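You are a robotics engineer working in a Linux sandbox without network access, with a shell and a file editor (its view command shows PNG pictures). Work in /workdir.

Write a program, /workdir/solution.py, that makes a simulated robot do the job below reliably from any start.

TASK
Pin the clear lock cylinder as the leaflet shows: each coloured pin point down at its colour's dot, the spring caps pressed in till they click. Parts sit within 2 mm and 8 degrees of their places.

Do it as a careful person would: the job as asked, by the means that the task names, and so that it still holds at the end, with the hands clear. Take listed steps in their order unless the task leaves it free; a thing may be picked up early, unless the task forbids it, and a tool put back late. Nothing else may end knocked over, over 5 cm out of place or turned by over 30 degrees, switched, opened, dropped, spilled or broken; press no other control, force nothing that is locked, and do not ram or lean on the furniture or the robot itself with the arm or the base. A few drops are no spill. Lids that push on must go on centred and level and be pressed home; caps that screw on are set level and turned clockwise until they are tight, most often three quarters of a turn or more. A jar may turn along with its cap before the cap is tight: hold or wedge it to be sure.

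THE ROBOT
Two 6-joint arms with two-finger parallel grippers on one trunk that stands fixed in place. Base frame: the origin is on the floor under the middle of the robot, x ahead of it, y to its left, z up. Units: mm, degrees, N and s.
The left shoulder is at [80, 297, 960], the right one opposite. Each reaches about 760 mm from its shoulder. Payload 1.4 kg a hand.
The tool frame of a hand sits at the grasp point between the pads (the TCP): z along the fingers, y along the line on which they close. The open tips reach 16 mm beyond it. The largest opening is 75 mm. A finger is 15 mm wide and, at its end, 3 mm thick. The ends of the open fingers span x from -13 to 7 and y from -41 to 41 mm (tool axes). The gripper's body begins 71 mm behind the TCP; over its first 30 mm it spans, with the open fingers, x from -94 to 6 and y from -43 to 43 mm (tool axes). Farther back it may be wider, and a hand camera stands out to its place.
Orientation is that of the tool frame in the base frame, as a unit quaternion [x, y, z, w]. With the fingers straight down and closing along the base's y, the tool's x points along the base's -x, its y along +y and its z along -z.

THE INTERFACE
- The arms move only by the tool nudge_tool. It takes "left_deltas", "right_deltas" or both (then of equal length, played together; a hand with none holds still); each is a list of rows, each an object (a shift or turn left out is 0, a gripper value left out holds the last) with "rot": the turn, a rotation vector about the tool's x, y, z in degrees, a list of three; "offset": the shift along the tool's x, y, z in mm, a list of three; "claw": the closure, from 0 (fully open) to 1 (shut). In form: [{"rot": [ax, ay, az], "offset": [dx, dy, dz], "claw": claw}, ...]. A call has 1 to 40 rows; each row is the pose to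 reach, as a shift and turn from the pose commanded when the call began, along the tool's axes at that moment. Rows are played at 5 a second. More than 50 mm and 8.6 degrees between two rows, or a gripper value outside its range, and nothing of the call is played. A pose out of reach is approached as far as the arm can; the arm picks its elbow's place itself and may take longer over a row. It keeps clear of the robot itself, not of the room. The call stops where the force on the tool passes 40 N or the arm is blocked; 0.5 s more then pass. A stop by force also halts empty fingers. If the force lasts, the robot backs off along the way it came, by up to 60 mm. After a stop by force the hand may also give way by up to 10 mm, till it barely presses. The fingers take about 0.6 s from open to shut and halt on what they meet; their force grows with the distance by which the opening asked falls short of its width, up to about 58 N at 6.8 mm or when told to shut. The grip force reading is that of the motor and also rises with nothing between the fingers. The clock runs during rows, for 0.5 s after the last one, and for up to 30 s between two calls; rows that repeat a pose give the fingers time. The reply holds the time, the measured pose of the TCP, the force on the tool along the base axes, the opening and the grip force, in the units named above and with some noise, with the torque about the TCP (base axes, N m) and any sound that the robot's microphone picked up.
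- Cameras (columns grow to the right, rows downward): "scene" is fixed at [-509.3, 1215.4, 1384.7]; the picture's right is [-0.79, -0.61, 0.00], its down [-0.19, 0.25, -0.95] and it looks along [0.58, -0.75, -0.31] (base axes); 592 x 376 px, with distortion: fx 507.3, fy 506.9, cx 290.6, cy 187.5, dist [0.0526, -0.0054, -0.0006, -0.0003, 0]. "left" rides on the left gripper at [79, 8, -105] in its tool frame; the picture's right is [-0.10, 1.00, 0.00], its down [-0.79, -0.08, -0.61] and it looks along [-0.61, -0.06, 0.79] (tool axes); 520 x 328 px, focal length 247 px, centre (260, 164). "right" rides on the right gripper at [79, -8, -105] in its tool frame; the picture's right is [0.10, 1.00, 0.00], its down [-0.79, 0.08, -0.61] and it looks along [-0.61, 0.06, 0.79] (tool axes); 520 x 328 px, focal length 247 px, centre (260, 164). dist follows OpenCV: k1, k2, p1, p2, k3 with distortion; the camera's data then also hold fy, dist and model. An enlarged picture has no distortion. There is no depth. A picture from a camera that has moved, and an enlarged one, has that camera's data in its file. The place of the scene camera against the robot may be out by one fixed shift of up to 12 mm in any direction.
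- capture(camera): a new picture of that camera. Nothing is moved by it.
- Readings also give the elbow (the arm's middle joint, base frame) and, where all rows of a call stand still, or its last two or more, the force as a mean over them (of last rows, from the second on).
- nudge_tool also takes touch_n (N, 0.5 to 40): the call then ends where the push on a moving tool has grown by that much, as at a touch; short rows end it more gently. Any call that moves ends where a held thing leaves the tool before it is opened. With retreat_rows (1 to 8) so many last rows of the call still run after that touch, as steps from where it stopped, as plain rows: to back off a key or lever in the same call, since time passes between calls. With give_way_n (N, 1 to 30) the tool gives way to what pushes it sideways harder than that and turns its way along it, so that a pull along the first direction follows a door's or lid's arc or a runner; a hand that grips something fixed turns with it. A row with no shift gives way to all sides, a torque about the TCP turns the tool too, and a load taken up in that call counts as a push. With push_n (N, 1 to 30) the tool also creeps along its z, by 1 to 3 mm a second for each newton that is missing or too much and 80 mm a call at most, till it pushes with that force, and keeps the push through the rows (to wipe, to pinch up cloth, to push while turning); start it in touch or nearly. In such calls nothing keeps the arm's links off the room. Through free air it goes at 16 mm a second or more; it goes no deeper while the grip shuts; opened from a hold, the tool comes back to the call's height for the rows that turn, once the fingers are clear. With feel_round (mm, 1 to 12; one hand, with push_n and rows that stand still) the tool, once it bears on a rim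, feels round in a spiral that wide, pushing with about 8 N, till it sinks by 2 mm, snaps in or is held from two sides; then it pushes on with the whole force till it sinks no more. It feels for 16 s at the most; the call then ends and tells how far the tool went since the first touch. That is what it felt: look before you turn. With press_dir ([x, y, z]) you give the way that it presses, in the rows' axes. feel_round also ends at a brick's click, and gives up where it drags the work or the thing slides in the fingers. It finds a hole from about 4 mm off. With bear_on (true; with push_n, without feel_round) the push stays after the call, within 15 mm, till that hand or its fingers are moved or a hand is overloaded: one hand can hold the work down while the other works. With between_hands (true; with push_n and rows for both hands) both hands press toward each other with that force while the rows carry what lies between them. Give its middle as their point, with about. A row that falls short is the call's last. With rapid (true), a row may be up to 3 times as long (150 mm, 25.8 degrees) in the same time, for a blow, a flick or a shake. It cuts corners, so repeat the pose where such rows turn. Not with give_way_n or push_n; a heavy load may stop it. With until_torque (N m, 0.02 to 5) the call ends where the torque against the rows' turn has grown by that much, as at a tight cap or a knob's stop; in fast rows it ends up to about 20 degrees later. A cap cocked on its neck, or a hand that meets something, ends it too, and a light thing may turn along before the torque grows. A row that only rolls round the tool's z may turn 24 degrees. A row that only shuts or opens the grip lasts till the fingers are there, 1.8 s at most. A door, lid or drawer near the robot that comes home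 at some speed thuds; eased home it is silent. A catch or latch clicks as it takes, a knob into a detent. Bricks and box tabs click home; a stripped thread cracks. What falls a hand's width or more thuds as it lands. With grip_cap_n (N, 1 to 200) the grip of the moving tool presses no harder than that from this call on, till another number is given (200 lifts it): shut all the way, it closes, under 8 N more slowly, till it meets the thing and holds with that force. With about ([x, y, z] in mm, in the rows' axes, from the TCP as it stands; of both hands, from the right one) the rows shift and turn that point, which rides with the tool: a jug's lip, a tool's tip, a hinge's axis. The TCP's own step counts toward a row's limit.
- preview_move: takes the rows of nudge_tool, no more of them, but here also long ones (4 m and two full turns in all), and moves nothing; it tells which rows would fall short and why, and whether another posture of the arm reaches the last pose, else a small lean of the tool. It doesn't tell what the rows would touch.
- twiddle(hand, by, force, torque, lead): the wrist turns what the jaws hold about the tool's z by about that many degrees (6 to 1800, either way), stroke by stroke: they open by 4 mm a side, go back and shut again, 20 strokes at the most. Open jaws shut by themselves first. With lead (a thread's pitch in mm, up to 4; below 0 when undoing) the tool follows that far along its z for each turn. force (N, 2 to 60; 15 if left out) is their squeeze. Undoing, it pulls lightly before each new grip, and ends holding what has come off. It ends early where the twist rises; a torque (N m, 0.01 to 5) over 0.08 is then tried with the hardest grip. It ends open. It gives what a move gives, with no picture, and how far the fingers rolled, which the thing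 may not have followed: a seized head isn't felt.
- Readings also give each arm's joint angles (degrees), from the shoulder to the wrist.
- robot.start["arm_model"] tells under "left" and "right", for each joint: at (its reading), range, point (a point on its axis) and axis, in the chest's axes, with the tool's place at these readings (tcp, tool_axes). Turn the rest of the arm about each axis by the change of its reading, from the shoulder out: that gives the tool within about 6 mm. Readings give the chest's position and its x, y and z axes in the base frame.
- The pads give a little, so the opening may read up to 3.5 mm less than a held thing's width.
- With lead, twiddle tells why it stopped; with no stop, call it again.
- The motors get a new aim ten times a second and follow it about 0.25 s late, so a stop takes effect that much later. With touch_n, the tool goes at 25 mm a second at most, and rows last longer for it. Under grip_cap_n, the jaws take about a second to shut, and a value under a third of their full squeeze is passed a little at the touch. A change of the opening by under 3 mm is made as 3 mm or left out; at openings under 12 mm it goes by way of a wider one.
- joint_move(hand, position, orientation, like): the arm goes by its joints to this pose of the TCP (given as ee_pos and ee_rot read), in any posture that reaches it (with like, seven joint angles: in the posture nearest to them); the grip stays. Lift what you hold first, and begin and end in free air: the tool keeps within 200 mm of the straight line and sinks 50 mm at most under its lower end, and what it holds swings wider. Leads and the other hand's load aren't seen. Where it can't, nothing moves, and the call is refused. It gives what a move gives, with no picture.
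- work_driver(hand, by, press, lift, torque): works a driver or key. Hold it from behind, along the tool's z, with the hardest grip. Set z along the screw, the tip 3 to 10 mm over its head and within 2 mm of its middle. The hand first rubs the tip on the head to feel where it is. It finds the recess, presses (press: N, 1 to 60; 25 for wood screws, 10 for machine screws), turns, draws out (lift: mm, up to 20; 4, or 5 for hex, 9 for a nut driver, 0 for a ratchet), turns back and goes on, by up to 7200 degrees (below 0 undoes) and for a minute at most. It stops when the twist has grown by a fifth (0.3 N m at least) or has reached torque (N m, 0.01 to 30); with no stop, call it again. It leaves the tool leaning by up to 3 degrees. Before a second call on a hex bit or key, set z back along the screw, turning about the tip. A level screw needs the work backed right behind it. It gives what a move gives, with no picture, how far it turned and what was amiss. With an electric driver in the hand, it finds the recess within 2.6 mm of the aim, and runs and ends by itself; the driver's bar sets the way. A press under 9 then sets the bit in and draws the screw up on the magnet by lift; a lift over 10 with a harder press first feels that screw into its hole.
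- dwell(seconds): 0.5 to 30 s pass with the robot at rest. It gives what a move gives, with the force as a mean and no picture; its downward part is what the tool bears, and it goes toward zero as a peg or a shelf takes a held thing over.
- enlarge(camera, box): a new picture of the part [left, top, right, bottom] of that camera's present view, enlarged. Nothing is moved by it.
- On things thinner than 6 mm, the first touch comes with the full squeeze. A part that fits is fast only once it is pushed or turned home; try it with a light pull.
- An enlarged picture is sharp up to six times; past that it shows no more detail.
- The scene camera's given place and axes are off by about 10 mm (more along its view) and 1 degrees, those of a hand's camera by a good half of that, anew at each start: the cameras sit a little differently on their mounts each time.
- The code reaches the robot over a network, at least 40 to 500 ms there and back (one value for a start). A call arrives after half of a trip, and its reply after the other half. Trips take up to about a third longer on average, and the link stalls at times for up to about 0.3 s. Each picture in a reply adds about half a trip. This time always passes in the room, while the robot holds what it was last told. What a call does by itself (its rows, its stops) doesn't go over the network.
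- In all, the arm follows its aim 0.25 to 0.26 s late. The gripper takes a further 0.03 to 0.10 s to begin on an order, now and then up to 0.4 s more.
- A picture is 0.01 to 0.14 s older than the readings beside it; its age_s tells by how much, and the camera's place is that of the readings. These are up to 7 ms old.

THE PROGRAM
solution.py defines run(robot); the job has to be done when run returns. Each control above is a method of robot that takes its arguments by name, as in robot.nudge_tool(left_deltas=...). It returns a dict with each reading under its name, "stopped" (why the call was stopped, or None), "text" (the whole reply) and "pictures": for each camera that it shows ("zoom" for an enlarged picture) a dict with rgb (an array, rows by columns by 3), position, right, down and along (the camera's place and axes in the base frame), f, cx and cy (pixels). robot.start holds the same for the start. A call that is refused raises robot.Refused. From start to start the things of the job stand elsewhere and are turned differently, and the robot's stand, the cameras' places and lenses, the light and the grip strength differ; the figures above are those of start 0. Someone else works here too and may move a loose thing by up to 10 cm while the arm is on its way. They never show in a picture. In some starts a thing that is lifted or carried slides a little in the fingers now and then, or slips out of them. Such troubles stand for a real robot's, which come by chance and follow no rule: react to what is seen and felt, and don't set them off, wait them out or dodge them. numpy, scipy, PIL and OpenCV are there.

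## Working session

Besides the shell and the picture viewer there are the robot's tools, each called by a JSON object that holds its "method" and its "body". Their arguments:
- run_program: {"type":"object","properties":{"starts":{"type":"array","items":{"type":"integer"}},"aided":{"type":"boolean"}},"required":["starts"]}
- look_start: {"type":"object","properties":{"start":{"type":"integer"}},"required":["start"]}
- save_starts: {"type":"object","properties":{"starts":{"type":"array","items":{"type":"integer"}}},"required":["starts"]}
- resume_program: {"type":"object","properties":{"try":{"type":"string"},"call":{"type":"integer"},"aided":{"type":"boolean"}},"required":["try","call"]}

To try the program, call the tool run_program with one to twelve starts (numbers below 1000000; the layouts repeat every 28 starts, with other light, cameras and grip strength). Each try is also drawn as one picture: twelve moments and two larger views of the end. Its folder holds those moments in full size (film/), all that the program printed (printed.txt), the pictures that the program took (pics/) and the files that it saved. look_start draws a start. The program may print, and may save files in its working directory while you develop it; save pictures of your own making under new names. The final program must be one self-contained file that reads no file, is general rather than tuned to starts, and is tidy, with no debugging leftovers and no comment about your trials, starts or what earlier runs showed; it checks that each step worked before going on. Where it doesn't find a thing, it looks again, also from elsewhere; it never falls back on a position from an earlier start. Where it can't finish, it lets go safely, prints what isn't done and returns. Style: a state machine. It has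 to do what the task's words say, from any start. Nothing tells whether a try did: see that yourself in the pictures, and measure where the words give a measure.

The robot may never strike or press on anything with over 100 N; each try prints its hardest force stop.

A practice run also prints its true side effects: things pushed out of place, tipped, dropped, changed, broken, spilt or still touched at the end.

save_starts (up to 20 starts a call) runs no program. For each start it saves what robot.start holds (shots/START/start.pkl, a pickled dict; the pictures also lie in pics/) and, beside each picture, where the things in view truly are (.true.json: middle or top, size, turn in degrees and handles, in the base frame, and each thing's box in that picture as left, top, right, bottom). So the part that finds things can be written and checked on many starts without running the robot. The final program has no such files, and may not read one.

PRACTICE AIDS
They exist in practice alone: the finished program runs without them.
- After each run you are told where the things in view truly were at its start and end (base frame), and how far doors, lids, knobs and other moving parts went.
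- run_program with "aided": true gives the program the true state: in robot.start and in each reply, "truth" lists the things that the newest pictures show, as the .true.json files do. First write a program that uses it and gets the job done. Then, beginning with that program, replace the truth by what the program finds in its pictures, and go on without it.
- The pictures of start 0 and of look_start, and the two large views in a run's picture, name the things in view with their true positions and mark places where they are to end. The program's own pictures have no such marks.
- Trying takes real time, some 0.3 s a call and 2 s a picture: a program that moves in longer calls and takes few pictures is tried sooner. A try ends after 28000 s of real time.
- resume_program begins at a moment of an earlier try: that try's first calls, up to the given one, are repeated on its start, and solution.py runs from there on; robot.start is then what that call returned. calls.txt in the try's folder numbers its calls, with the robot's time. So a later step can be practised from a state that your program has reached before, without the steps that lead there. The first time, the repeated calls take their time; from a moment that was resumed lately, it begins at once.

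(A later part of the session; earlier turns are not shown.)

{"method": "run_program", "body": {"starts": [2016,2017,2026,2029,2031,2033,2035,2036,2038,2039,2040,2042]}}

```text
start 2016: the program ran to its end; ended at 1315 s after 767 calls; force stops 0; side effects: none; picture: runs/047_start2016/film.png
truly, at the start (base frame, mm): cylinder core middle [419.0, -459.0, 767.0], turned 166.0 degrees; giant key middle [582.0, -181.0, 780.0], turned -90.0 degrees; green key pin middle [389.0, 156.0, 763.0], turned 73.0 degrees; driver pin middle [551.0, 348.0, 750.0], turned 129.0 degrees; purple key pin middle [440.0, 185.0, 768.0], turned -90.0 degrees; driver pin middle [525.0, 240.0, 761.0], turned -90.0 degrees; orange key pin middle [486.0, 314.0, 765.0], turned 48.0 degrees; driver pin middle [516.0, 203.0, 761.0], turned 134.0 degrees; red key pin middle [423.0, 363.0, 746.0], turned 176.0 degrees; driver pin middle [623.0, 298.0, 761.0], turned -144.0 degrees; yellow key pin middle [344.0, 273.0, 762.0], turned 66.0 degrees; blue key pin middle [440.0, 240.0, 766.0], turned -90.0 degrees; driver pin middle [583.0, 155.0, 761.0], turned -33.0 degrees; spring cap middle [378.0, 118.0, 771.0], turned -90.0 degrees; spring cap middle [378.0, 76.0, 771.0], turned -90.0 degrees; spring cap middle [378.0, 34.0, 771.0], turned -90.0 degrees
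truly, at the end (base frame, mm): cylinder core middle [494.0, 32.0, 798.0], turned -90.0 degrees; giant key middle [494.0, 0.0, 793.0], turned -90.0 degrees; green key pin middle [494.0, 86.0, 810.0], turned 64.0 degrees; driver pin middle [494.0, 86.0, 833.0], turned 106.0 degrees; purple key pin middle [494.0, 68.0, 806.0], turned -103.0 degrees; driver pin middle [495.0, 50.0, 833.0], turned -106.0 degrees; orange key pin middle [495.0, 50.0, 809.0], turned 17.0 degrees; driver pin middle [494.0, 68.0, 833.0], turned 121.0 degrees; red key pin middle [494.0, 32.0, 813.0], turned -16.0 degrees; driver pin middle [494.0, 14.0, 833.0], turned -169.0 degrees; yellow key pin middle [495.0, 13.0, 812.0], turned -143.0 degrees; driver pin middle [494.0, -4.0, 833.0], turned -120.0 degrees; blue key pin middle [495.0, -4.0, 807.0], turned -102.0 degrees; driver pin middle [494.0, 32.0, 833.0], turned -46.0 degrees; spring cap middle [494.0, 86.0, 863.0], turned -12.0 degrees; spring cap middle [494.0, 68.0, 863.0], turned -82.0 degrees
Setback: the yellow is not where it was seen
The cylinder is pinned.

start 2017: the program ran to its end; ended at 1480 s after 895 calls; force stops 0; side effects: none; picture: runs/047_start2017/film.png
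truly, at the start (base frame, mm): cylinder core middle [579.0, -310.0, 777.0], turned 21.0 degrees; giant key middle [682.0, -231.0, 780.0], turned -90.0 degrees; green key pin middle [455.0, 113.0, 763.0], turned -65.0 degrees; driver pin middle [621.0, 301.0, 746.0], turned -6.0 degrees; purple key pin middle [540.0, 135.0, 768.0], turned -90.0 degrees; driver pin middle [650.0, 210.0, 761.0], turned 1.0 degrees; orange key pin middle [500.0, 287.0, 765.0], turned -112.0 degrees; driver pin middle [562.0, 95.0, 761.0], turned 44.0 degrees; red key pin middle [482.0, 245.0, 760.0], turned -90.0 degrees; driver pin middle [674.0, 305.0, 746.0], turned -179.0 degrees; yellow key pin middle [461.0, 204.0, 762.0], turned 48.0 degrees; driver pin middle [683.0, 190.0, 761.0], turned -90.0 degrees; blue key pin middle [540.0, 190.0, 766.0], turned -90.0 degrees; driver pin middle [691.0, 103.0, 761.0], turned 25.0 degrees; spring cap middle [478.0, 68.0, 771.0], turned -90.0 degrees; spring cap middle [396.0, 57.0, 747.0], turned -19.0 degrees
truly, at the end (base frame, mm): cylinder core middle [595.0, -18.0, 798.0], turned -90.0 degrees; giant key middle [594.0, -50.0, 793.0], turned -90.0 degrees; green key pin middle [594.0, 36.0, 810.0], turned -76.0 degrees; driver pin middle [594.0, -36.0, 833.0], turned -54.0 degrees; purple key pin middle [594.0, 18.0, 806.0], turned -106.0 degrees; driver pin middle [595.0, 35.0, 833.0], turned 5.0 degrees; orange key pin middle [595.0, 0.0, 809.0], turned -133.0 degrees; driver pin middle [595.0, 18.0, 833.0], turned 30.0 degrees; red key pin middle [595.0, -19.0, 813.0], turned -112.0 degrees; driver pin middle [595.0, -55.0, 833.0], turned -98.0 degrees; yellow key pin middle [594.0, -36.0, 812.0], turned 18.0 degrees; driver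 pin middle [595.0, -18.0, 833.0], turned -110.0 degrees; blue key pin middle [595.0, -54.0, 807.0], turned -105.0 degrees; driver pin middle [595.0, -1.0, 833.0], turned 16.0 degrees; spring cap middle [595.0, 17.0, 863.0], turned -72.0 degrees; spring cap middle [595.0, 35.0, 863.0], turned 101.0 degrees
Setback: the core slipped out of the fingers
Setback: the driver is not where it was seen
Setback: the cap slipped out of the fingers
The cylinder is pinned.

start 2026: the program ran to its end; ended at 2224 s after 1307 calls; force stops 0; side effects: none; picture: runs/047_start2026/film.png
truly, at the start (base frame, mm): cylinder core middle [430.0, -233.0, 777.0], turned -9.0 degrees; giant key middle [582.0, -131.0, 780.0], turned -90.0 degrees; green key pin middle [351.0, 250.0, 763.0], turned -11.0 degrees; driver pin middle [513.0, 443.0, 750.0], turned -173.0 degrees; purple key pin middle [440.0, 235.0, 768.0], turned -90.0 degrees; driver pin middle [500.0, 297.0, 761.0], turned 68.0 degrees; orange key pin middle [453.0, 402.0, 754.0], turned -105.0 degrees; driver pin middle [478.0, 236.0, 761.0], turned -22.0 degrees; red key pin middle [401.0, 425.0, 750.0], turned -125.0 degrees; driver pin middle [615.0, 431.0, 750.0], turned -39.0 degrees; yellow key pin middle [361.0, 301.0, 762.0], turned -50.0 degrees; driver pin middle [554.0, 290.0, 761.0], turned -133.0 degrees; blue key pin middle [440.0, 290.0, 766.0], turned -90.0 degrees; driver pin middle [583.0, 235.0, 761.0], turned -90.0 degrees; spring cap middle [352.0, 175.0, 758.0], turned 43.0 degrees; spring cap middle [378.0, 126.0, 771.0], turned -90.0 degrees
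truly, at the end (base frame, mm): cylinder core middle [495.0, 82.0, 798.0], turned -90.0 degrees; giant key middle [494.0, 50.0, 793.0], turned -90.0 degrees; orange key pin middle [494.0, 100.0, 809.0], turned -151.0 degrees; driver pin middle [667.0, 454.0, 750.0], turned -38.0 degrees; blue key pin middle [495.0, 45.0, 807.0], turned -123.0 degrees; spring cap middle [353.0, 174.0, 758.0], turned -23.0 degrees; spring cap middle [378.0, 126.0, 771.0], turned -90.0 degrees; spring cap middle [378.0, 84.0, 771.0], turned -90.0 degrees; spring cap middle [346.0, 49.0, 757.0], turned -98.0 degrees; spring cap middle [378.0, -42.0, 771.0], turned -123.0 degrees; spring cap middle [355.0, -38.0, 758.0], turned -30.0 degrees
Setback: the driver is not where it was seen
Setback: the driver is not where it was seen
Setback: the driver is not where it was seen
Setback: the driver is not where it was seen
Setback: the driver is not where it was seen
Setback: the driver is not where it was seen
Setback: the driver is not where it was seen
Setback: the driver is not where it was seen
Setback: the driver is not where it was seen
Setback: the driver is not where it was seen
Setback: the driver is not where it was seen
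Setback: the driver is not where it was seen
Setback: no driver is found within reach
Not done: chamber 1 lacks its spring cap; chamber 2 lacks its spring cap; chamber 3 lacks its spring cap; chamber 4 lacks its spring cap; chamber 5 lacks its spring cap; chamber 6 lacks its driver pin

start 2029: the program ran to its end; ended at 1242 s after 635 calls; force stops 0; side effects: none; picture: runs/047_start2029/film.png
truly, at the start (base frame, mm): cylinder core middle [395.0, -304.0, 780.0], turned -90.0 degrees; giant key middle [582.0, -281.0, 780.0], turned -90.0 degrees; green key pin middle [382.0, 85.0, 763.0], turned -90.0 degrees; driver pin middle [489.0, 179.0, 761.0], turned -143.0 degrees; purple key pin middle [438.0, 55.0, 768.0], turned 83.0 degrees; driver pin middle [525.0, 140.0, 761.0], turned -90.0 degrees; orange key pin middle [474.0, 226.0, 765.0], turned 48.0 degrees; driver pin middle [498.0, 102.0, 761.0], turned -30.0 degrees; red key pin middle [382.0, 214.0, 760.0], turned -99.0 degrees; driver pin middle [609.0, 238.0, 761.0], turned -63.0 degrees; yellow key pin middle [382.0, 140.0, 762.0], turned -90.0 degrees; driver pin middle [583.0, 140.0, 761.0], turned -90.0 degrees; blue key pin middle [440.0, 140.0, 766.0], turned -90.0 degrees; driver pin middle [601.0, 81.0, 761.0], turned 71.0 degrees; spring cap middle [312.0, 81.0, 747.0], turned 108.0 degrees; spring cap middle [378.0, -24.0, 771.0], turned -90.0 degrees
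truly, at the end (base frame, mm): cylinder core middle [495.0, -68.0, 798.0], turned -90.0 degrees; giant key middle [494.0, -101.0, 793.0], turned -90.0 degrees; green key pin middle [495.0, -14.0, 810.0], turned -85.0 degrees; driver pin middle [494.0, -32.0, 833.0], turned -173.0 degrees; purple key pin middle [495.0, -33.0, 806.0], turned 75.0 degrees; driver pin middle [495.0, -87.0, 833.0], turned -110.0 degrees; orange key pin middle [495.0, -50.0, 809.0], turned 16.0 degrees; driver pin middle [494.0, -15.0, 833.0], turned -41.0 degrees; red key pin middle [494.0, -69.0, 813.0], turned -119.0 degrees; driver pin middle [495.0, -51.0, 833.0], turned -95.0 degrees; yellow key pin middle [495.0, -86.0, 812.0], turned -106.0 degrees; driver pin middle [495.0, -69.0, 833.0], turned -91.0 degrees; blue key pin middle [495.0, -104.0, 807.0], turned -120.0 degrees; driver pin middle [495.0, -104.0, 833.0], turned 54.0 degrees; spring cap middle [495.0, -15.0, 863.0], turned -134.0 degrees; spring cap middle [495.0, -33.0, 863.0], turned -136.0 degrees
Setback: the cap lies otherwise than was thought
The cylinder is pinned.

start 2031: the program ran to its end; ended at 1232 s after 723 calls; force stops 0; side effects: none; picture: runs/047_start2031/film.png
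truly, at the start (base frame, mm): cylinder core middle [495.0, -304.0, 780.0], turned -90.0 degrees; giant key middle [682.0, -281.0, 780.0], turned -90.0 degrees; green key pin middle [507.0, 99.0, 763.0], turned 44.0 degrees; driver pin middle [573.0, 197.0, 761.0], turned 145.0 degrees; purple key pin middle [540.0, 85.0, 768.0], turned -90.0 degrees; driver pin middle [597.0, 156.0, 761.0], turned -179.0 degrees; orange key pin middle [555.0, 251.0, 754.0], turned -170.0 degrees; driver pin middle [610.0, 53.0, 761.0], turned 172.0 degrees; red key pin middle [506.0, 256.0, 750.0], turned 53.0 degrees; driver pin middle [729.0, 177.0, 761.0], turned -150.0 degrees; yellow key pin middle [433.0, 143.0, 751.0], turned 30.0 degrees; driver pin middle [683.0, 140.0, 761.0], turned -90.0 degrees; blue key pin middle [521.0, 148.0, 766.0], turned -17.0 degrees; driver pin middle [664.0, 47.0, 761.0], turned -15.0 degrees; spring cap middle [436.0, 23.0, 754.0], turned 172.0 degrees; spring cap middle [478.0, -24.0, 771.0], turned -90.0 degrees
truly, at the end (base frame, mm): cylinder core middle [594.0, -68.0, 798.0], turned -90.0 degrees; giant key middle [594.0, -100.0, 793.0], turned -90.0 degrees; green key pin middle [594.0, -14.0, 810.0], turned 57.0 degrees; driver pin middle [594.0, -14.0, 833.0], turned 132.0 degrees; purple key pin middle [594.0, -32.0, 806.0], turned -102.0 degrees; driver pin middle [594.0, -32.0, 833.0], turned 162.0 degrees; orange key pin middle [594.0, -49.0, 809.0], turned 164.0 degrees; driver pin middle [594.0, -50.0, 833.0], turned 168.0 degrees; red key pin middle [594.0, -68.0, 813.0], turned -18.0 degrees; driver pin middle [594.0, -68.0, 833.0], turned -178.0 degrees; yellow key pin middle [594.0, -86.0, 812.0], turned -15.0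 degrees; driver pin middle [595.0, -86.0, 833.0], turned -119.0 degrees; blue key pin middle [595.0, -103.0, 807.0], turned -47.0 degrees; driver pin middle [594.0, -104.0, 833.0], turned -29.0 degrees; spring cap middle [594.0, -14.0, 863.0], turned 130.0 degrees; spring cap middle [594.0, -32.0, 863.0], turned -112.0 degrees
The cylinder is pinned.

start 2033: the program ran to its end; ended at 1258 s after 805 calls; force stops 0; side effects: none; picture: runs/047_start2033/film.png
truly, at the start (base frame, mm): cylinder core middle [488.0, -244.0, 777.0], turned 58.0 degrees; giant key middle [582.0, -181.0, 780.0], turned -90.0 degrees; green key pin middle [392.0, 148.0, 763.0], turned 75.0 degrees; driver pin middle [521.0, 370.0, 750.0], turned -91.0 degrees; purple key pin middle [440.0, 185.0, 768.0], turned -90.0 degrees; driver pin middle [492.0, 230.0, 761.0], turned 167.0 degrees; orange key pin middle [459.0, 362.0, 754.0], turned -45.0 degrees; driver pin middle [488.0, 163.0, 761.0], turned -102.0 degrees; red key pin middle [389.0, 352.0, 750.0], turned 46.0 degrees; driver pin middle [562.0, 267.0, 761.0], turned 153.0 degrees; yellow key pin middle [348.0, 202.0, 762.0], turned -55.0 degrees; driver pin middle [625.0, 232.0, 761.0], turned -117.0 degrees; blue key pin middle [440.0, 240.0, 766.0], turned -90.0 degrees; driver pin middle [564.0, 152.0, 761.0], turned 44.0 degrees; spring cap middle [378.0, 118.0, 771.0], turned -90.0 degrees; spring cap middle [378.0, 76.0, 771.0], turned -90.0 degrees
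truly, at the end (base frame, mm): cylinder core middle [495.0, 31.0, 798.0], turned -90.0 degrees; giant key middle [495.0, -1.0, 793.0], turned -90.0 degrees; green key pin middle [494.0, 85.0, 810.0], turned 138.0 degrees; driver pin middle [494.0, 86.0, 833.0], turned -121.0 degrees; purple key pin middle [494.0, 67.0, 806.0], turned -111.0 degrees; driver pin middle [494.0, 67.0, 833.0], turned 136.0 degrees; orange key pin middle [495.0, 49.0, 809.0], turned -66.0 degrees; driver pin middle [495.0, 13.0, 833.0], turned -105.0 degrees; red key pin middle [495.0, 32.0, 813.0], turned -45.0 degrees; driver pin middle [495.0, -4.0, 833.0], turned 79.0 degrees; yellow key pin middle [495.0, 13.0, 812.0], turned -83.0 degrees; driver pin middle [494.0, 32.0, 833.0], turned -135.0 degrees; blue key pin middle [495.0, -4.0, 807.0], turned -105.0 degrees; driver pin middle [495.0, 49.0, 833.0], turned 35.0 degrees; spring cap middle [495.0, 85.0, 863.0], turned -76.0 degrees; spring cap middle [495.0, 67.0, 863.0], turned -86.0 degrees
Setback: the core slipped out of the fingers
Setback: the driver is not where it was seen
Setback: the fingers missed the cap
Setback: the cap slipped out of the fingers
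Setback: the fingers missed the cap
The cylinder is pinned.

start 2035: the program ran to its end; ended at 1154 s after 710 calls; force stops 0; side effects: none; picture: runs/047_start2035/film.png
truly, at the start (base frame, mm): cylinder core middle [495.0, -304.0, 780.0], turned -90.0 degrees; giant key middle [682.0, -281.0, 780.0], turned -90.0 degrees; green key pin middle [482.0, 85.0, 763.0], turned -90.0 degrees; driver pin middle [588.0, 254.0, 750.0], turned -74.0 degrees; purple key pin middle [568.0, 59.0, 768.0], turned 64.0 degrees; driver pin middle [643.0, 125.0, 761.0], turned -94.0 degrees; orange key pin middle [540.0, 195.0, 765.0], turned -90.0 degrees; driver pin middle [584.0, 103.0, 761.0], turned 28.0 degrees; red key pin middle [515.0, 272.0, 750.0], turned -64.0 degrees; driver pin middle [726.0, 161.0, 761.0], turned -150.0 degrees; yellow key pin middle [428.0, 119.0, 746.0], turned -89.0 degrees; driver pin middle [683.0, 140.0, 761.0], turned -90.0 degrees; blue key pin middle [540.0, 140.0, 766.0], turned -90.0 degrees; driver pin middle [722.0, 51.0, 761.0], turned 0.0 degrees; spring cap middle [478.0, 18.0, 771.0], turned -90.0 degrees; spring cap middle [478.0, -24.0, 771.0], turned -90.0 degrees
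truly, at the end (base frame, mm): cylinder core middle [594.0, -69.0, 798.0], turned -90.0 degrees; giant key middle [594.0, -101.0, 793.0], turned -90.0 degrees; green key pin middle [594.0, -15.0, 810.0], turned -105.0 degrees; driver pin middle [594.0, -15.0, 833.0], turned -89.0 degrees; purple key pin middle [595.0, -32.0, 806.0], turned 76.0 degrees; driver pin middle [595.0, -69.0, 833.0], turned -108.0 degrees; orange key pin middle [594.0, -51.0, 809.0], turned -103.0 degrees; driver pin middle [595.0, -33.0, 833.0], turned 15.0 degrees; red key pin middle [594.0, -68.0, 813.0], turned -113.0 degrees; driver pin middle [595.0, -87.0, 833.0], turned -160.0 degrees; yellow key pin middle [595.0, -87.0, 812.0], turned 167.0 degrees; driver pin middle [594.0, -50.0, 833.0], turned -105.0 degrees; blue key pin middle [594.0, -105.0, 807.0], turned -113.0 degrees; driver pin middle [594.0, -104.0, 833.0], turned -38.0 degrees; spring cap middle [594.0, -33.0, 863.0], turned -106.0 degrees; spring cap middle [594.0, -15.0, 863.0], turned -105.0 degrees
The cylinder is pinned.

start 2036: the program ran to its end; ended at 1121 s after 692 calls; force stops 0; side effects: none; picture: runs/047_start2036/film.png
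truly, at the start (base frame, mm): cylinder core middle [495.0, -304.0, 780.0], turned -90.0 degrees; giant key middle [682.0, -281.0, 780.0], turned -90.0 degrees; green key pin middle [442.0, 73.0, 763.0], turned 161.0 degrees; driver pin middle [578.0, 166.0, 761.0], turned -173.0 degrees; purple key pin middle [540.0, 85.0, 768.0], turned -90.0 degrees; driver pin middle [591.0, 135.0, 757.0], turned -92.0 degrees; orange key pin middle [538.0, 287.0, 754.0], turned 27.0 degrees; driver pin middle [593.0, 100.0, 761.0], turned 133.0 degrees; red key pin middle [476.0, 271.0, 750.0], turned 102.0 degrees; driver pin middle [632.0, 161.0, 761.0], turned 92.0 degrees; yellow key pin middle [444.0, 135.0, 762.0], turned -165.0 degrees; driver pin middle [683.0, 140.0, 761.0], turned -90.0 degrees; blue key pin middle [540.0, 140.0, 766.0], turned -90.0 degrees; driver pin middle [673.0, 112.0, 761.0], turned -103.0 degrees; spring cap middle [431.0, 3.0, 747.0], turned 160.0 degrees; spring cap middle [478.0, -24.0, 771.0], turned -90.0 degrees
truly, at the end (base frame, mm): cylinder core middle [595.0, -69.0, 798.0], turned -90.0 degrees; giant key middle [595.0, -101.0, 793.0], turned -90.0 degrees; green key pin middle [594.0, -14.0, 810.0], turned 134.0 degrees; driver pin middle [594.0, -69.0, 833.0], turned 164.0 degrees; purple key pin middle [595.0, -32.0, 806.0], turned -99.0 degrees; driver pin middle [594.0, -104.0, 833.0], turned -11.0 degrees; orange key pin middle [594.0, -51.0, 809.0], turned -4.0 degrees; driver pin middle [594.0, -15.0, 833.0], turned 123.0 degrees; red key pin middle [595.0, -69.0, 813.0], turned 70.0 degrees; driver pin middle [595.0, -32.0, 833.0], turned 76.0 degrees; yellow key pin middle [595.0, -86.0, 812.0], turned 164.0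 degrees; driver pin middle [594.0, -87.0, 833.0], turned -104.0 degrees; blue key pin middle [594.0, -105.0, 807.0], turned -111.0 degrees; driver pin middle [595.0, -51.0, 833.0], turned -109.0 degrees; spring cap middle [595.0, -15.0, 863.0], turned 130.0 degrees; spring cap middle [595.0, -33.0, 863.0], turned -48.0 degrees
The cylinder is pinned.

start 2038: the program ran to its end; ended at 1213 s after 717 calls; force stops 0; side effects: none; picture: runs/047_start2038/film.png
truly, at the start (base frame, mm): cylinder core middle [489.0, -408.0, 777.0], turned -156.0 degrees; giant key middle [582.0, -331.0, 780.0], turned -90.0 degrees; green key pin middle [344.0, 24.0, 763.0], turned -87.0 degrees; driver pin middle [534.0, 171.0, 761.0], turned 170.0 degrees; purple key pin middle [440.0, 35.0, 768.0], turned -90.0 degrees; driver pin middle [498.0, 55.0, 761.0], turned 55.0 degrees; orange key pin middle [480.0, 206.0, 754.0], turned 34.0 degrees; driver pin middle [525.0, 35.0, 761.0], turned -90.0 degrees; red key pin middle [387.0, 239.0, 750.0], turned -127.0 degrees; driver pin middle [570.0, 219.0, 750.0], turned -91.0 degrees; yellow key pin middle [355.0, 127.0, 762.0], turned 112.0 degrees; driver pin middle [611.0, 50.0, 761.0], turned 165.0 degrees; blue key pin middle [469.0, 65.0, 766.0], turned 145.0 degrees; driver pin middle [583.0, 35.0, 761.0], turned -90.0 degrees; spring cap middle [420.0, -3.0, 758.0], turned 42.0 degrees; spring cap middle [378.0, -74.0, 771.0], turned -90.0 degrees
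truly, at the end (base frame, mm): cylinder core middle [495.0, -118.0, 798.0], turned -90.0 degrees; giant key middle [494.0, -150.0, 793.0], turned -90.0 degrees; green key pin middle [495.0, -64.0, 810.0], turned -104.0 degrees; driver pin middle [495.0, -82.0, 833.0], turned 150.0 degrees; purple key pin middle [495.0, -83.0, 806.0], turned -88.0 degrees; driver pin middle [494.0, -136.0, 833.0], turned 39.0 degrees; orange key pin middle [494.0, -100.0, 809.0], turned -11.0 degrees; driver pin middle [494.0, -118.0, 833.0], turned -104.0 degrees; red key pin middle [494.0, -118.0, 813.0], turned -165.0 degrees; driver pin middle [495.0, -64.0, 833.0], turned -115.0 degrees; yellow key pin middle [495.0, -136.0, 812.0], turned 73.0 degrees; driver pin middle [494.0, -101.0, 833.0], turned 142.0 degrees; blue key pin middle [495.0, -155.0, 807.0], turned 134.0 degrees; driver pin middle [495.0, -155.0, 833.0], turned -70.0 degrees; spring cap middle [495.0, -65.0, 863.0], turned 114.0 degrees; spring cap middle [495.0, -83.0, 863.0], turned -106.0 degrees
The cylinder is pinned.

start 2039: the program ran to its end; ended at 1236 s after 698 calls; force stops 0; side effects: none; picture: runs/047_start2039/film.png
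truly, at the start (base frame, mm): cylinder core middle [495.0, -204.0, 780.0], turned -90.0 degrees; giant key middle [682.0, -181.0, 780.0], turned -90.0 degrees; green key pin middle [482.0, 185.0, 763.0], turned -90.0 degrees; driver pin middle [621.0, 356.0, 750.0], turned 50.0 degrees; purple key pin middle [521.0, 179.0, 768.0], turned -178.0 degrees; driver pin middle [588.0, 257.0, 761.0], turned 8.0 degrees; orange key pin middle [506.0, 382.0, 754.0], turned -69.0 degrees; driver pin middle [625.0, 185.0, 761.0], turned -90.0 degrees; red key pin middle [490.0, 315.0, 760.0], turned 153.0 degrees; driver pin middle [719.0, 349.0, 750.0], turned 103.0 degrees; yellow key pin middle [432.0, 217.0, 751.0], turned -68.0 degrees; driver pin middle [690.0, 258.0, 761.0], turned -49.0 degrees; blue key pin middle [540.0, 240.0, 766.0], turned -90.0 degrees; driver pin middle [683.0, 185.0, 761.0], turned -90.0 degrees; spring cap middle [492.0, 141.0, 758.0], turned 18.0 degrees; spring cap middle [478.0, 76.0, 771.0], turned -90.0 degrees
truly, at the end (base frame, mm): cylinder core middle [595.0, 31.0, 798.0], turned -90.0 degrees; giant key middle [595.0, -1.0, 793.0], turned -90.0 degrees; green key pin middle [594.0, 85.0, 810.0], turned -101.0 degrees; driver pin middle [595.0, 85.0, 833.0], turned 41.0 degrees; purple key pin middle [595.0, 67.0, 806.0], turned 165.0 degrees; driver pin middle [594.0, -4.0, 833.0], turned -115.0 degrees; orange key pin middle [594.0, 49.0, 809.0], turned -105.0 degrees; driver pin middle [595.0, 31.0, 833.0], turned -111.0 degrees; red key pin middle [594.0, 32.0, 813.0], turned 126.0 degrees; driver pin middle [594.0, 68.0, 833.0], turned 84.0 degrees; yellow key pin middle [594.0, 13.0, 812.0], turned -85.0 degrees;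 driver pin middle [595.0, 13.0, 833.0], turned -74.0 degrees; blue key pin middle [594.0, -5.0, 807.0], turned -109.0 degrees; driver pin middle [594.0, 48.0, 833.0], turned -105.0 degrees; spring cap middle [595.0, 85.0, 863.0], turned -100.0 degrees; spring cap middle [595.0, 67.0, 863.0], turned -73.0 degrees
Setback: the left hand cannot reach
Setback: the left arm was stopped on its way
Setback: the driver is not where it was seen
Setback: the cap lies otherwise than was thought
The cylinder is pinned.

start 2040: the program ran to its end; ended at 1280 s after 703 calls; force stops 0; side effects: none; picture: runs/047_start2040/film.png
truly, at the start (base frame, mm): cylinder core middle [515.0, -329.0, 777.0], turned 10.0 degrees; giant key middle [632.0, -231.0, 780.0], turned -90.0 degrees; green key pin middle [436.0, 117.0, 763.0], turned -54.0 degrees; driver pin middle [580.0, 266.0, 761.0], turned -22.0 degrees; purple key pin middle [488.0, 113.0, 768.0], turned -32.0 degrees; driver pin middle [575.0, 190.0, 761.0], turned -90.0 degrees; orange key pin middle [526.0, 318.0, 754.0], turned 168.0 degrees; driver pin middle [549.0, 133.0, 761.0], turned 74.0 degrees; red key pin middle [460.0, 301.0, 750.0], turned -87.0 degrees; driver pin middle [647.0, 302.0, 746.0], turned -5.0 degrees; yellow key pin middle [416.0, 170.0, 762.0], turned 73.0 degrees; driver pin middle [662.0, 193.0, 761.0], turned -84.0 degrees; blue key pin middle [516.0, 178.0, 766.0], turned 39.0 degrees; driver pin middle [599.0, 100.0, 761.0], turned 174.0 degrees; spring cap middle [428.0, 68.0, 771.0], turned -90.0 degrees; spring cap middle [378.0, 47.0, 753.0], turned 149.0 degrees
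truly, at the end (base frame, mm): cylinder core middle [545.0, -18.0, 798.0], turned -90.0 degrees; giant key middle [545.0, -50.0, 793.0], turned -90.0 degrees; green key pin middle [545.0, 36.0, 810.0], turned -52.0 degrees; driver pin middle [544.0, 35.0, 833.0], turned -47.0 degrees; purple key pin middle [544.0, 17.0, 806.0], turned -45.0 degrees; driver pin middle [545.0, 17.0, 833.0], turned -102.0 degrees; orange key pin middle [544.0, 0.0, 809.0], turned 146.0 degrees; driver pin middle [545.0, -18.0, 833.0], turned 67.0 degrees; red key pin middle [545.0, -18.0, 813.0], turned -116.0 degrees; driver pin middle [545.0, -55.0, 833.0], turned -130.0 degrees; yellow key pin middle [545.0, -37.0, 812.0], turned 79.0 degrees; driver pin middle [544.0, 0.0, 833.0], turned -104.0 degrees; blue key pin middle [545.0, -54.0, 807.0], turned 25.0 degrees; driver pin middle [545.0, -37.0, 833.0], turned 163.0 degrees; spring cap middle [545.0, 36.0, 863.0], turned -90.0 degrees; spring cap middle [545.0, 18.0, 863.0], turned 166.0 degrees
Setback: the core lies otherwise than was thought
The cylinder is pinned.

start 2042: the program ran to its end; ended at 1402 s after 725 calls; force stops 0; side effects: none; picture: runs/047_start2042/film.png
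truly, at the start (base frame, mm): cylinder core middle [567.0, -384.0, 777.0], turned -96.0 degrees; giant key middle [632.0, -331.0, 780.0], turned -90.0 degrees; green key pin middle [398.0, 1.0, 763.0], turned 130.0 degrees; driver pin middle [607.0, 177.0, 761.0], turned 70.0 degrees; purple key pin middle [530.0, 19.0, 768.0], turned 99.0 degrees; driver pin middle [575.0, 90.0, 761.0], turned -90.0 degrees; orange key pin middle [491.0, 218.0, 754.0], turned -37.0 degrees; driver pin middle [575.0, 35.0, 761.0], turned -90.0 degrees; red key pin middle [454.0, 184.0, 760.0], turned 152.0 degrees; driver pin middle [633.0, 145.0, 761.0], turned -90.0 degrees; yellow key pin middle [398.0, 116.0, 762.0], turned 29.0 degrees; driver pin middle [660.0, 73.0, 761.0], turned -151.0 degrees; blue key pin middle [493.0, 54.0, 766.0], turned -105.0 degrees; driver pin middle [633.0, 35.0, 761.0], turned -90.0 degrees; spring cap middle [404.0, -35.0, 758.0], turned 4.0 degrees; spring cap middle [360.0, -90.0, 747.0], turned -21.0 degrees
truly, at the end (base frame, mm): cylinder core middle [544.0, -118.0, 798.0], turned -90.0 degrees; giant key middle [544.0, -150.0, 793.0], turned -90.0 degrees; purple key pin middle [545.0, -82.0, 806.0], turned 100.0 degrees; driver pin middle [545.0, -100.0, 833.0], turned -104.0 degrees; orange key pin middle [544.0, -100.0, 809.0], turned -89.0 degrees; driver pin middle [545.0, -137.0, 833.0], turned -87.0 degrees; red key pin middle [544.0, -118.0, 813.0], turned 123.0 degrees; driver pin middle [544.0, -118.0, 833.0], turned -105.0 degrees; yellow key pin middle [545.0, -136.0, 812.0], turned 1.0 degrees; driver pin middle [544.0, -82.0, 833.0], turned -168.0 degrees; blue key pin middle [544.0, -154.0, 807.0], turned -129.0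 degrees; driver pin middle [545.0, -154.0, 833.0], turned -103.0 degrees; spring cap middle [545.0, -100.0, 863.0], turned 77.0 degrees; spring cap middle [545.0, -82.0, 863.0], turned 73.0 degrees; spring cap middle [545.0, -118.0, 863.0], turned -125.0 degrees; spring cap middle [545.0, -136.0, 863.0], turned -117.0 degrees
The cylinder is pinned.
```

```bash
cd /workdir; sed -n 1,117p src/a_base.py; grep -n "LEAFLET\|BENCH_FRONT\|bench_spots" src/[a-h]*.py
```

```text
"""Pins the clear teaching lock cylinder: core, key, key pins, driver pins, spring caps.

All places are in the kit's frame: the origin lies on the bench under the middle of the
board, x points away from the robot, y to its left, z up (mm, degrees). Each hand finds
itself in that frame by fitting the kit's fixed edges to its camera's pictures.
"""
import collections
import copy
import functools
import itertools

import cv2
import numpy as np
from scipy.linalg import block_diag
from scipy.spatial.transform import Rotation

# ---------------------------------------------------------------- the kit

MAT_Z = 11
BOARD = (-160, 140, -300, 340)
BENCH_FRONT, BENCH_HEIGHT = -210, 740
HOLDERS = [(x, y) for x in (-118, -60, 25, 83) for y in (185, 240, 295)]
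HOLDER_Z = 19
RACK = [(-122, 118 - 42 * k) for k in range(6)]
RACK_Z = 38
LOCK_X, LOCK_FRONT, LOCK_BACK, LOCK_TOP = -5, -24.1, 104.1, 130.1
LOCK_MIDDLE = np.array([LOCK_X, 40, 0])
BORE_Z, BORE_R = 59, 25.1
CHAMBERS = [85 - 18 * k for k in range(6)]
DOT_X, DOT_Z = -47, 23.1
CRADLE_X, KEY_X = -105, 82
PIN_LENGTH = dict(red=19, yellow=22, green=25, orange=28, blue=31, purple=34)


def block(x, y, half_x, half_y, top, foot=0):
    return (x - half_x, y - half_y, foot, x + half_x, y + half_y, top)


HOLDER_BLOCKS = [block(x, y, 12, 12, HOLDER_Z) for x, y in HOLDERS]
RACK_BLOCK = block(-122, 13, 12, 117, RACK_Z)
POSTS = ([block(CRADLE_X + s * 28.7, y, 3.1, 5, 39) for s in (-1, 1) for y in (-242, -145)]
         + [block(KEY_X + s * 6.3, y, 3, 4, 40) for s in (-1, 1) for y in (-214, -110)])
PLINTH = block(LOCK_X, 40, 49.8, 79.7, 22.3)
TOWER = block(LOCK_X, 40, 13.1, 64.1, LOCK_TOP)

# ---------------------------------------------------------------- geometry

EX, EY, EZ = np.eye(3)
inv = np.linalg.inv


def norm(v):
    return np.linalg.norm(v, axis=-1)


def unit(v):
    v = np.asarray(v, float)
    return v / np.maximum(norm(v)[..., None], 1e-9)


def turn(vector):
    return cv2.Rodrigues(np.radians(np.asarray(vector, float)))[0]


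def turn_of(matrix):
    return np.degrees(Rotation.from_matrix(matrix[:3, :3]).as_rotvec())


def pose(rotation=np.eye(3), at=(0, 0, 0)):
    frame = np.eye(4)
    frame[:3, :3], frame[:3, 3] = rotation, at
    return frame


def twist(six):
    return pose(turn(six[3:]), six[:3])


def shifted(frame, by):
    return pose(at=by) @ frame


def apply(frame, points):
    return np.asarray(points) @ frame[:3, :3].T + frame[:3, 3]


def swing(a, b):
    """The least rotation that takes direction a to direction b."""
    axis = np.cross(a, b)
    return turn(unit(axis) * np.degrees(np.arctan2(norm(axis), np.dot(a, b))))


def angle(a, b):
    return np.degrees(np.arccos(np.clip(np.dot(unit(a), unit(b)), -1, 1)))


def heading(v):
    return np.degrees(np.arctan2(v[1], v[0]))


def between(a, b, share):
    return pose(turn(share * turn_of(b[:3, :3] @ a[:3, :3].T)) @ a[:3, :3],
                a[:3, 3] + share * (b[:3, 3] - a[:3, 3]))


def attitude(azimuth, tilt=0, lean=0):
    """Tool axes: the camera faces the azimuth, the fingers tilt toward it and lean to its left."""
    return (turn([0, 0, azimuth]) @ turn([lean, 0, 0]) @ np.diag([-1., 1, -1])
            @ turn([0, -tilt, 0]))


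def ground(points):
    """The height of board or bench under each point."""
    flat = np.asarray(points)[..., :2]
    return MAT_Z * ((flat > BOARD[::2]) & (flat < BOARD[1::2])).all(-1)


src/a_base.py:21:BENCH_FRONT, BENCH_HEIGHT = -210, 740
src/c_room.py:74:LEAFLET_FOOT, LEAFLET_FACE = np.array([152, 0, 0]), unit([-.9, 0, .43])
src/c_room.py:91:    room = np.minimum(points[:, 2], (points - LEAFLET_FOOT) @ LEAFLET_FACE)
src/f_find.py:274:        fine, coarse = (spots[norm((spots - middle)[:, :2]) < reach] for spots in map(bench_spots, (3, 6)))
src/f_find.py:279:def bench_spots(step):
src/f_find.py:280:    return np.mgrid[BENCH_FRONT - 30:150:step, -520:470:step, 18:19].reshape(3, -1).T.astype(float)
src/h_job.py:141:        spots = bench_spots(30)
```

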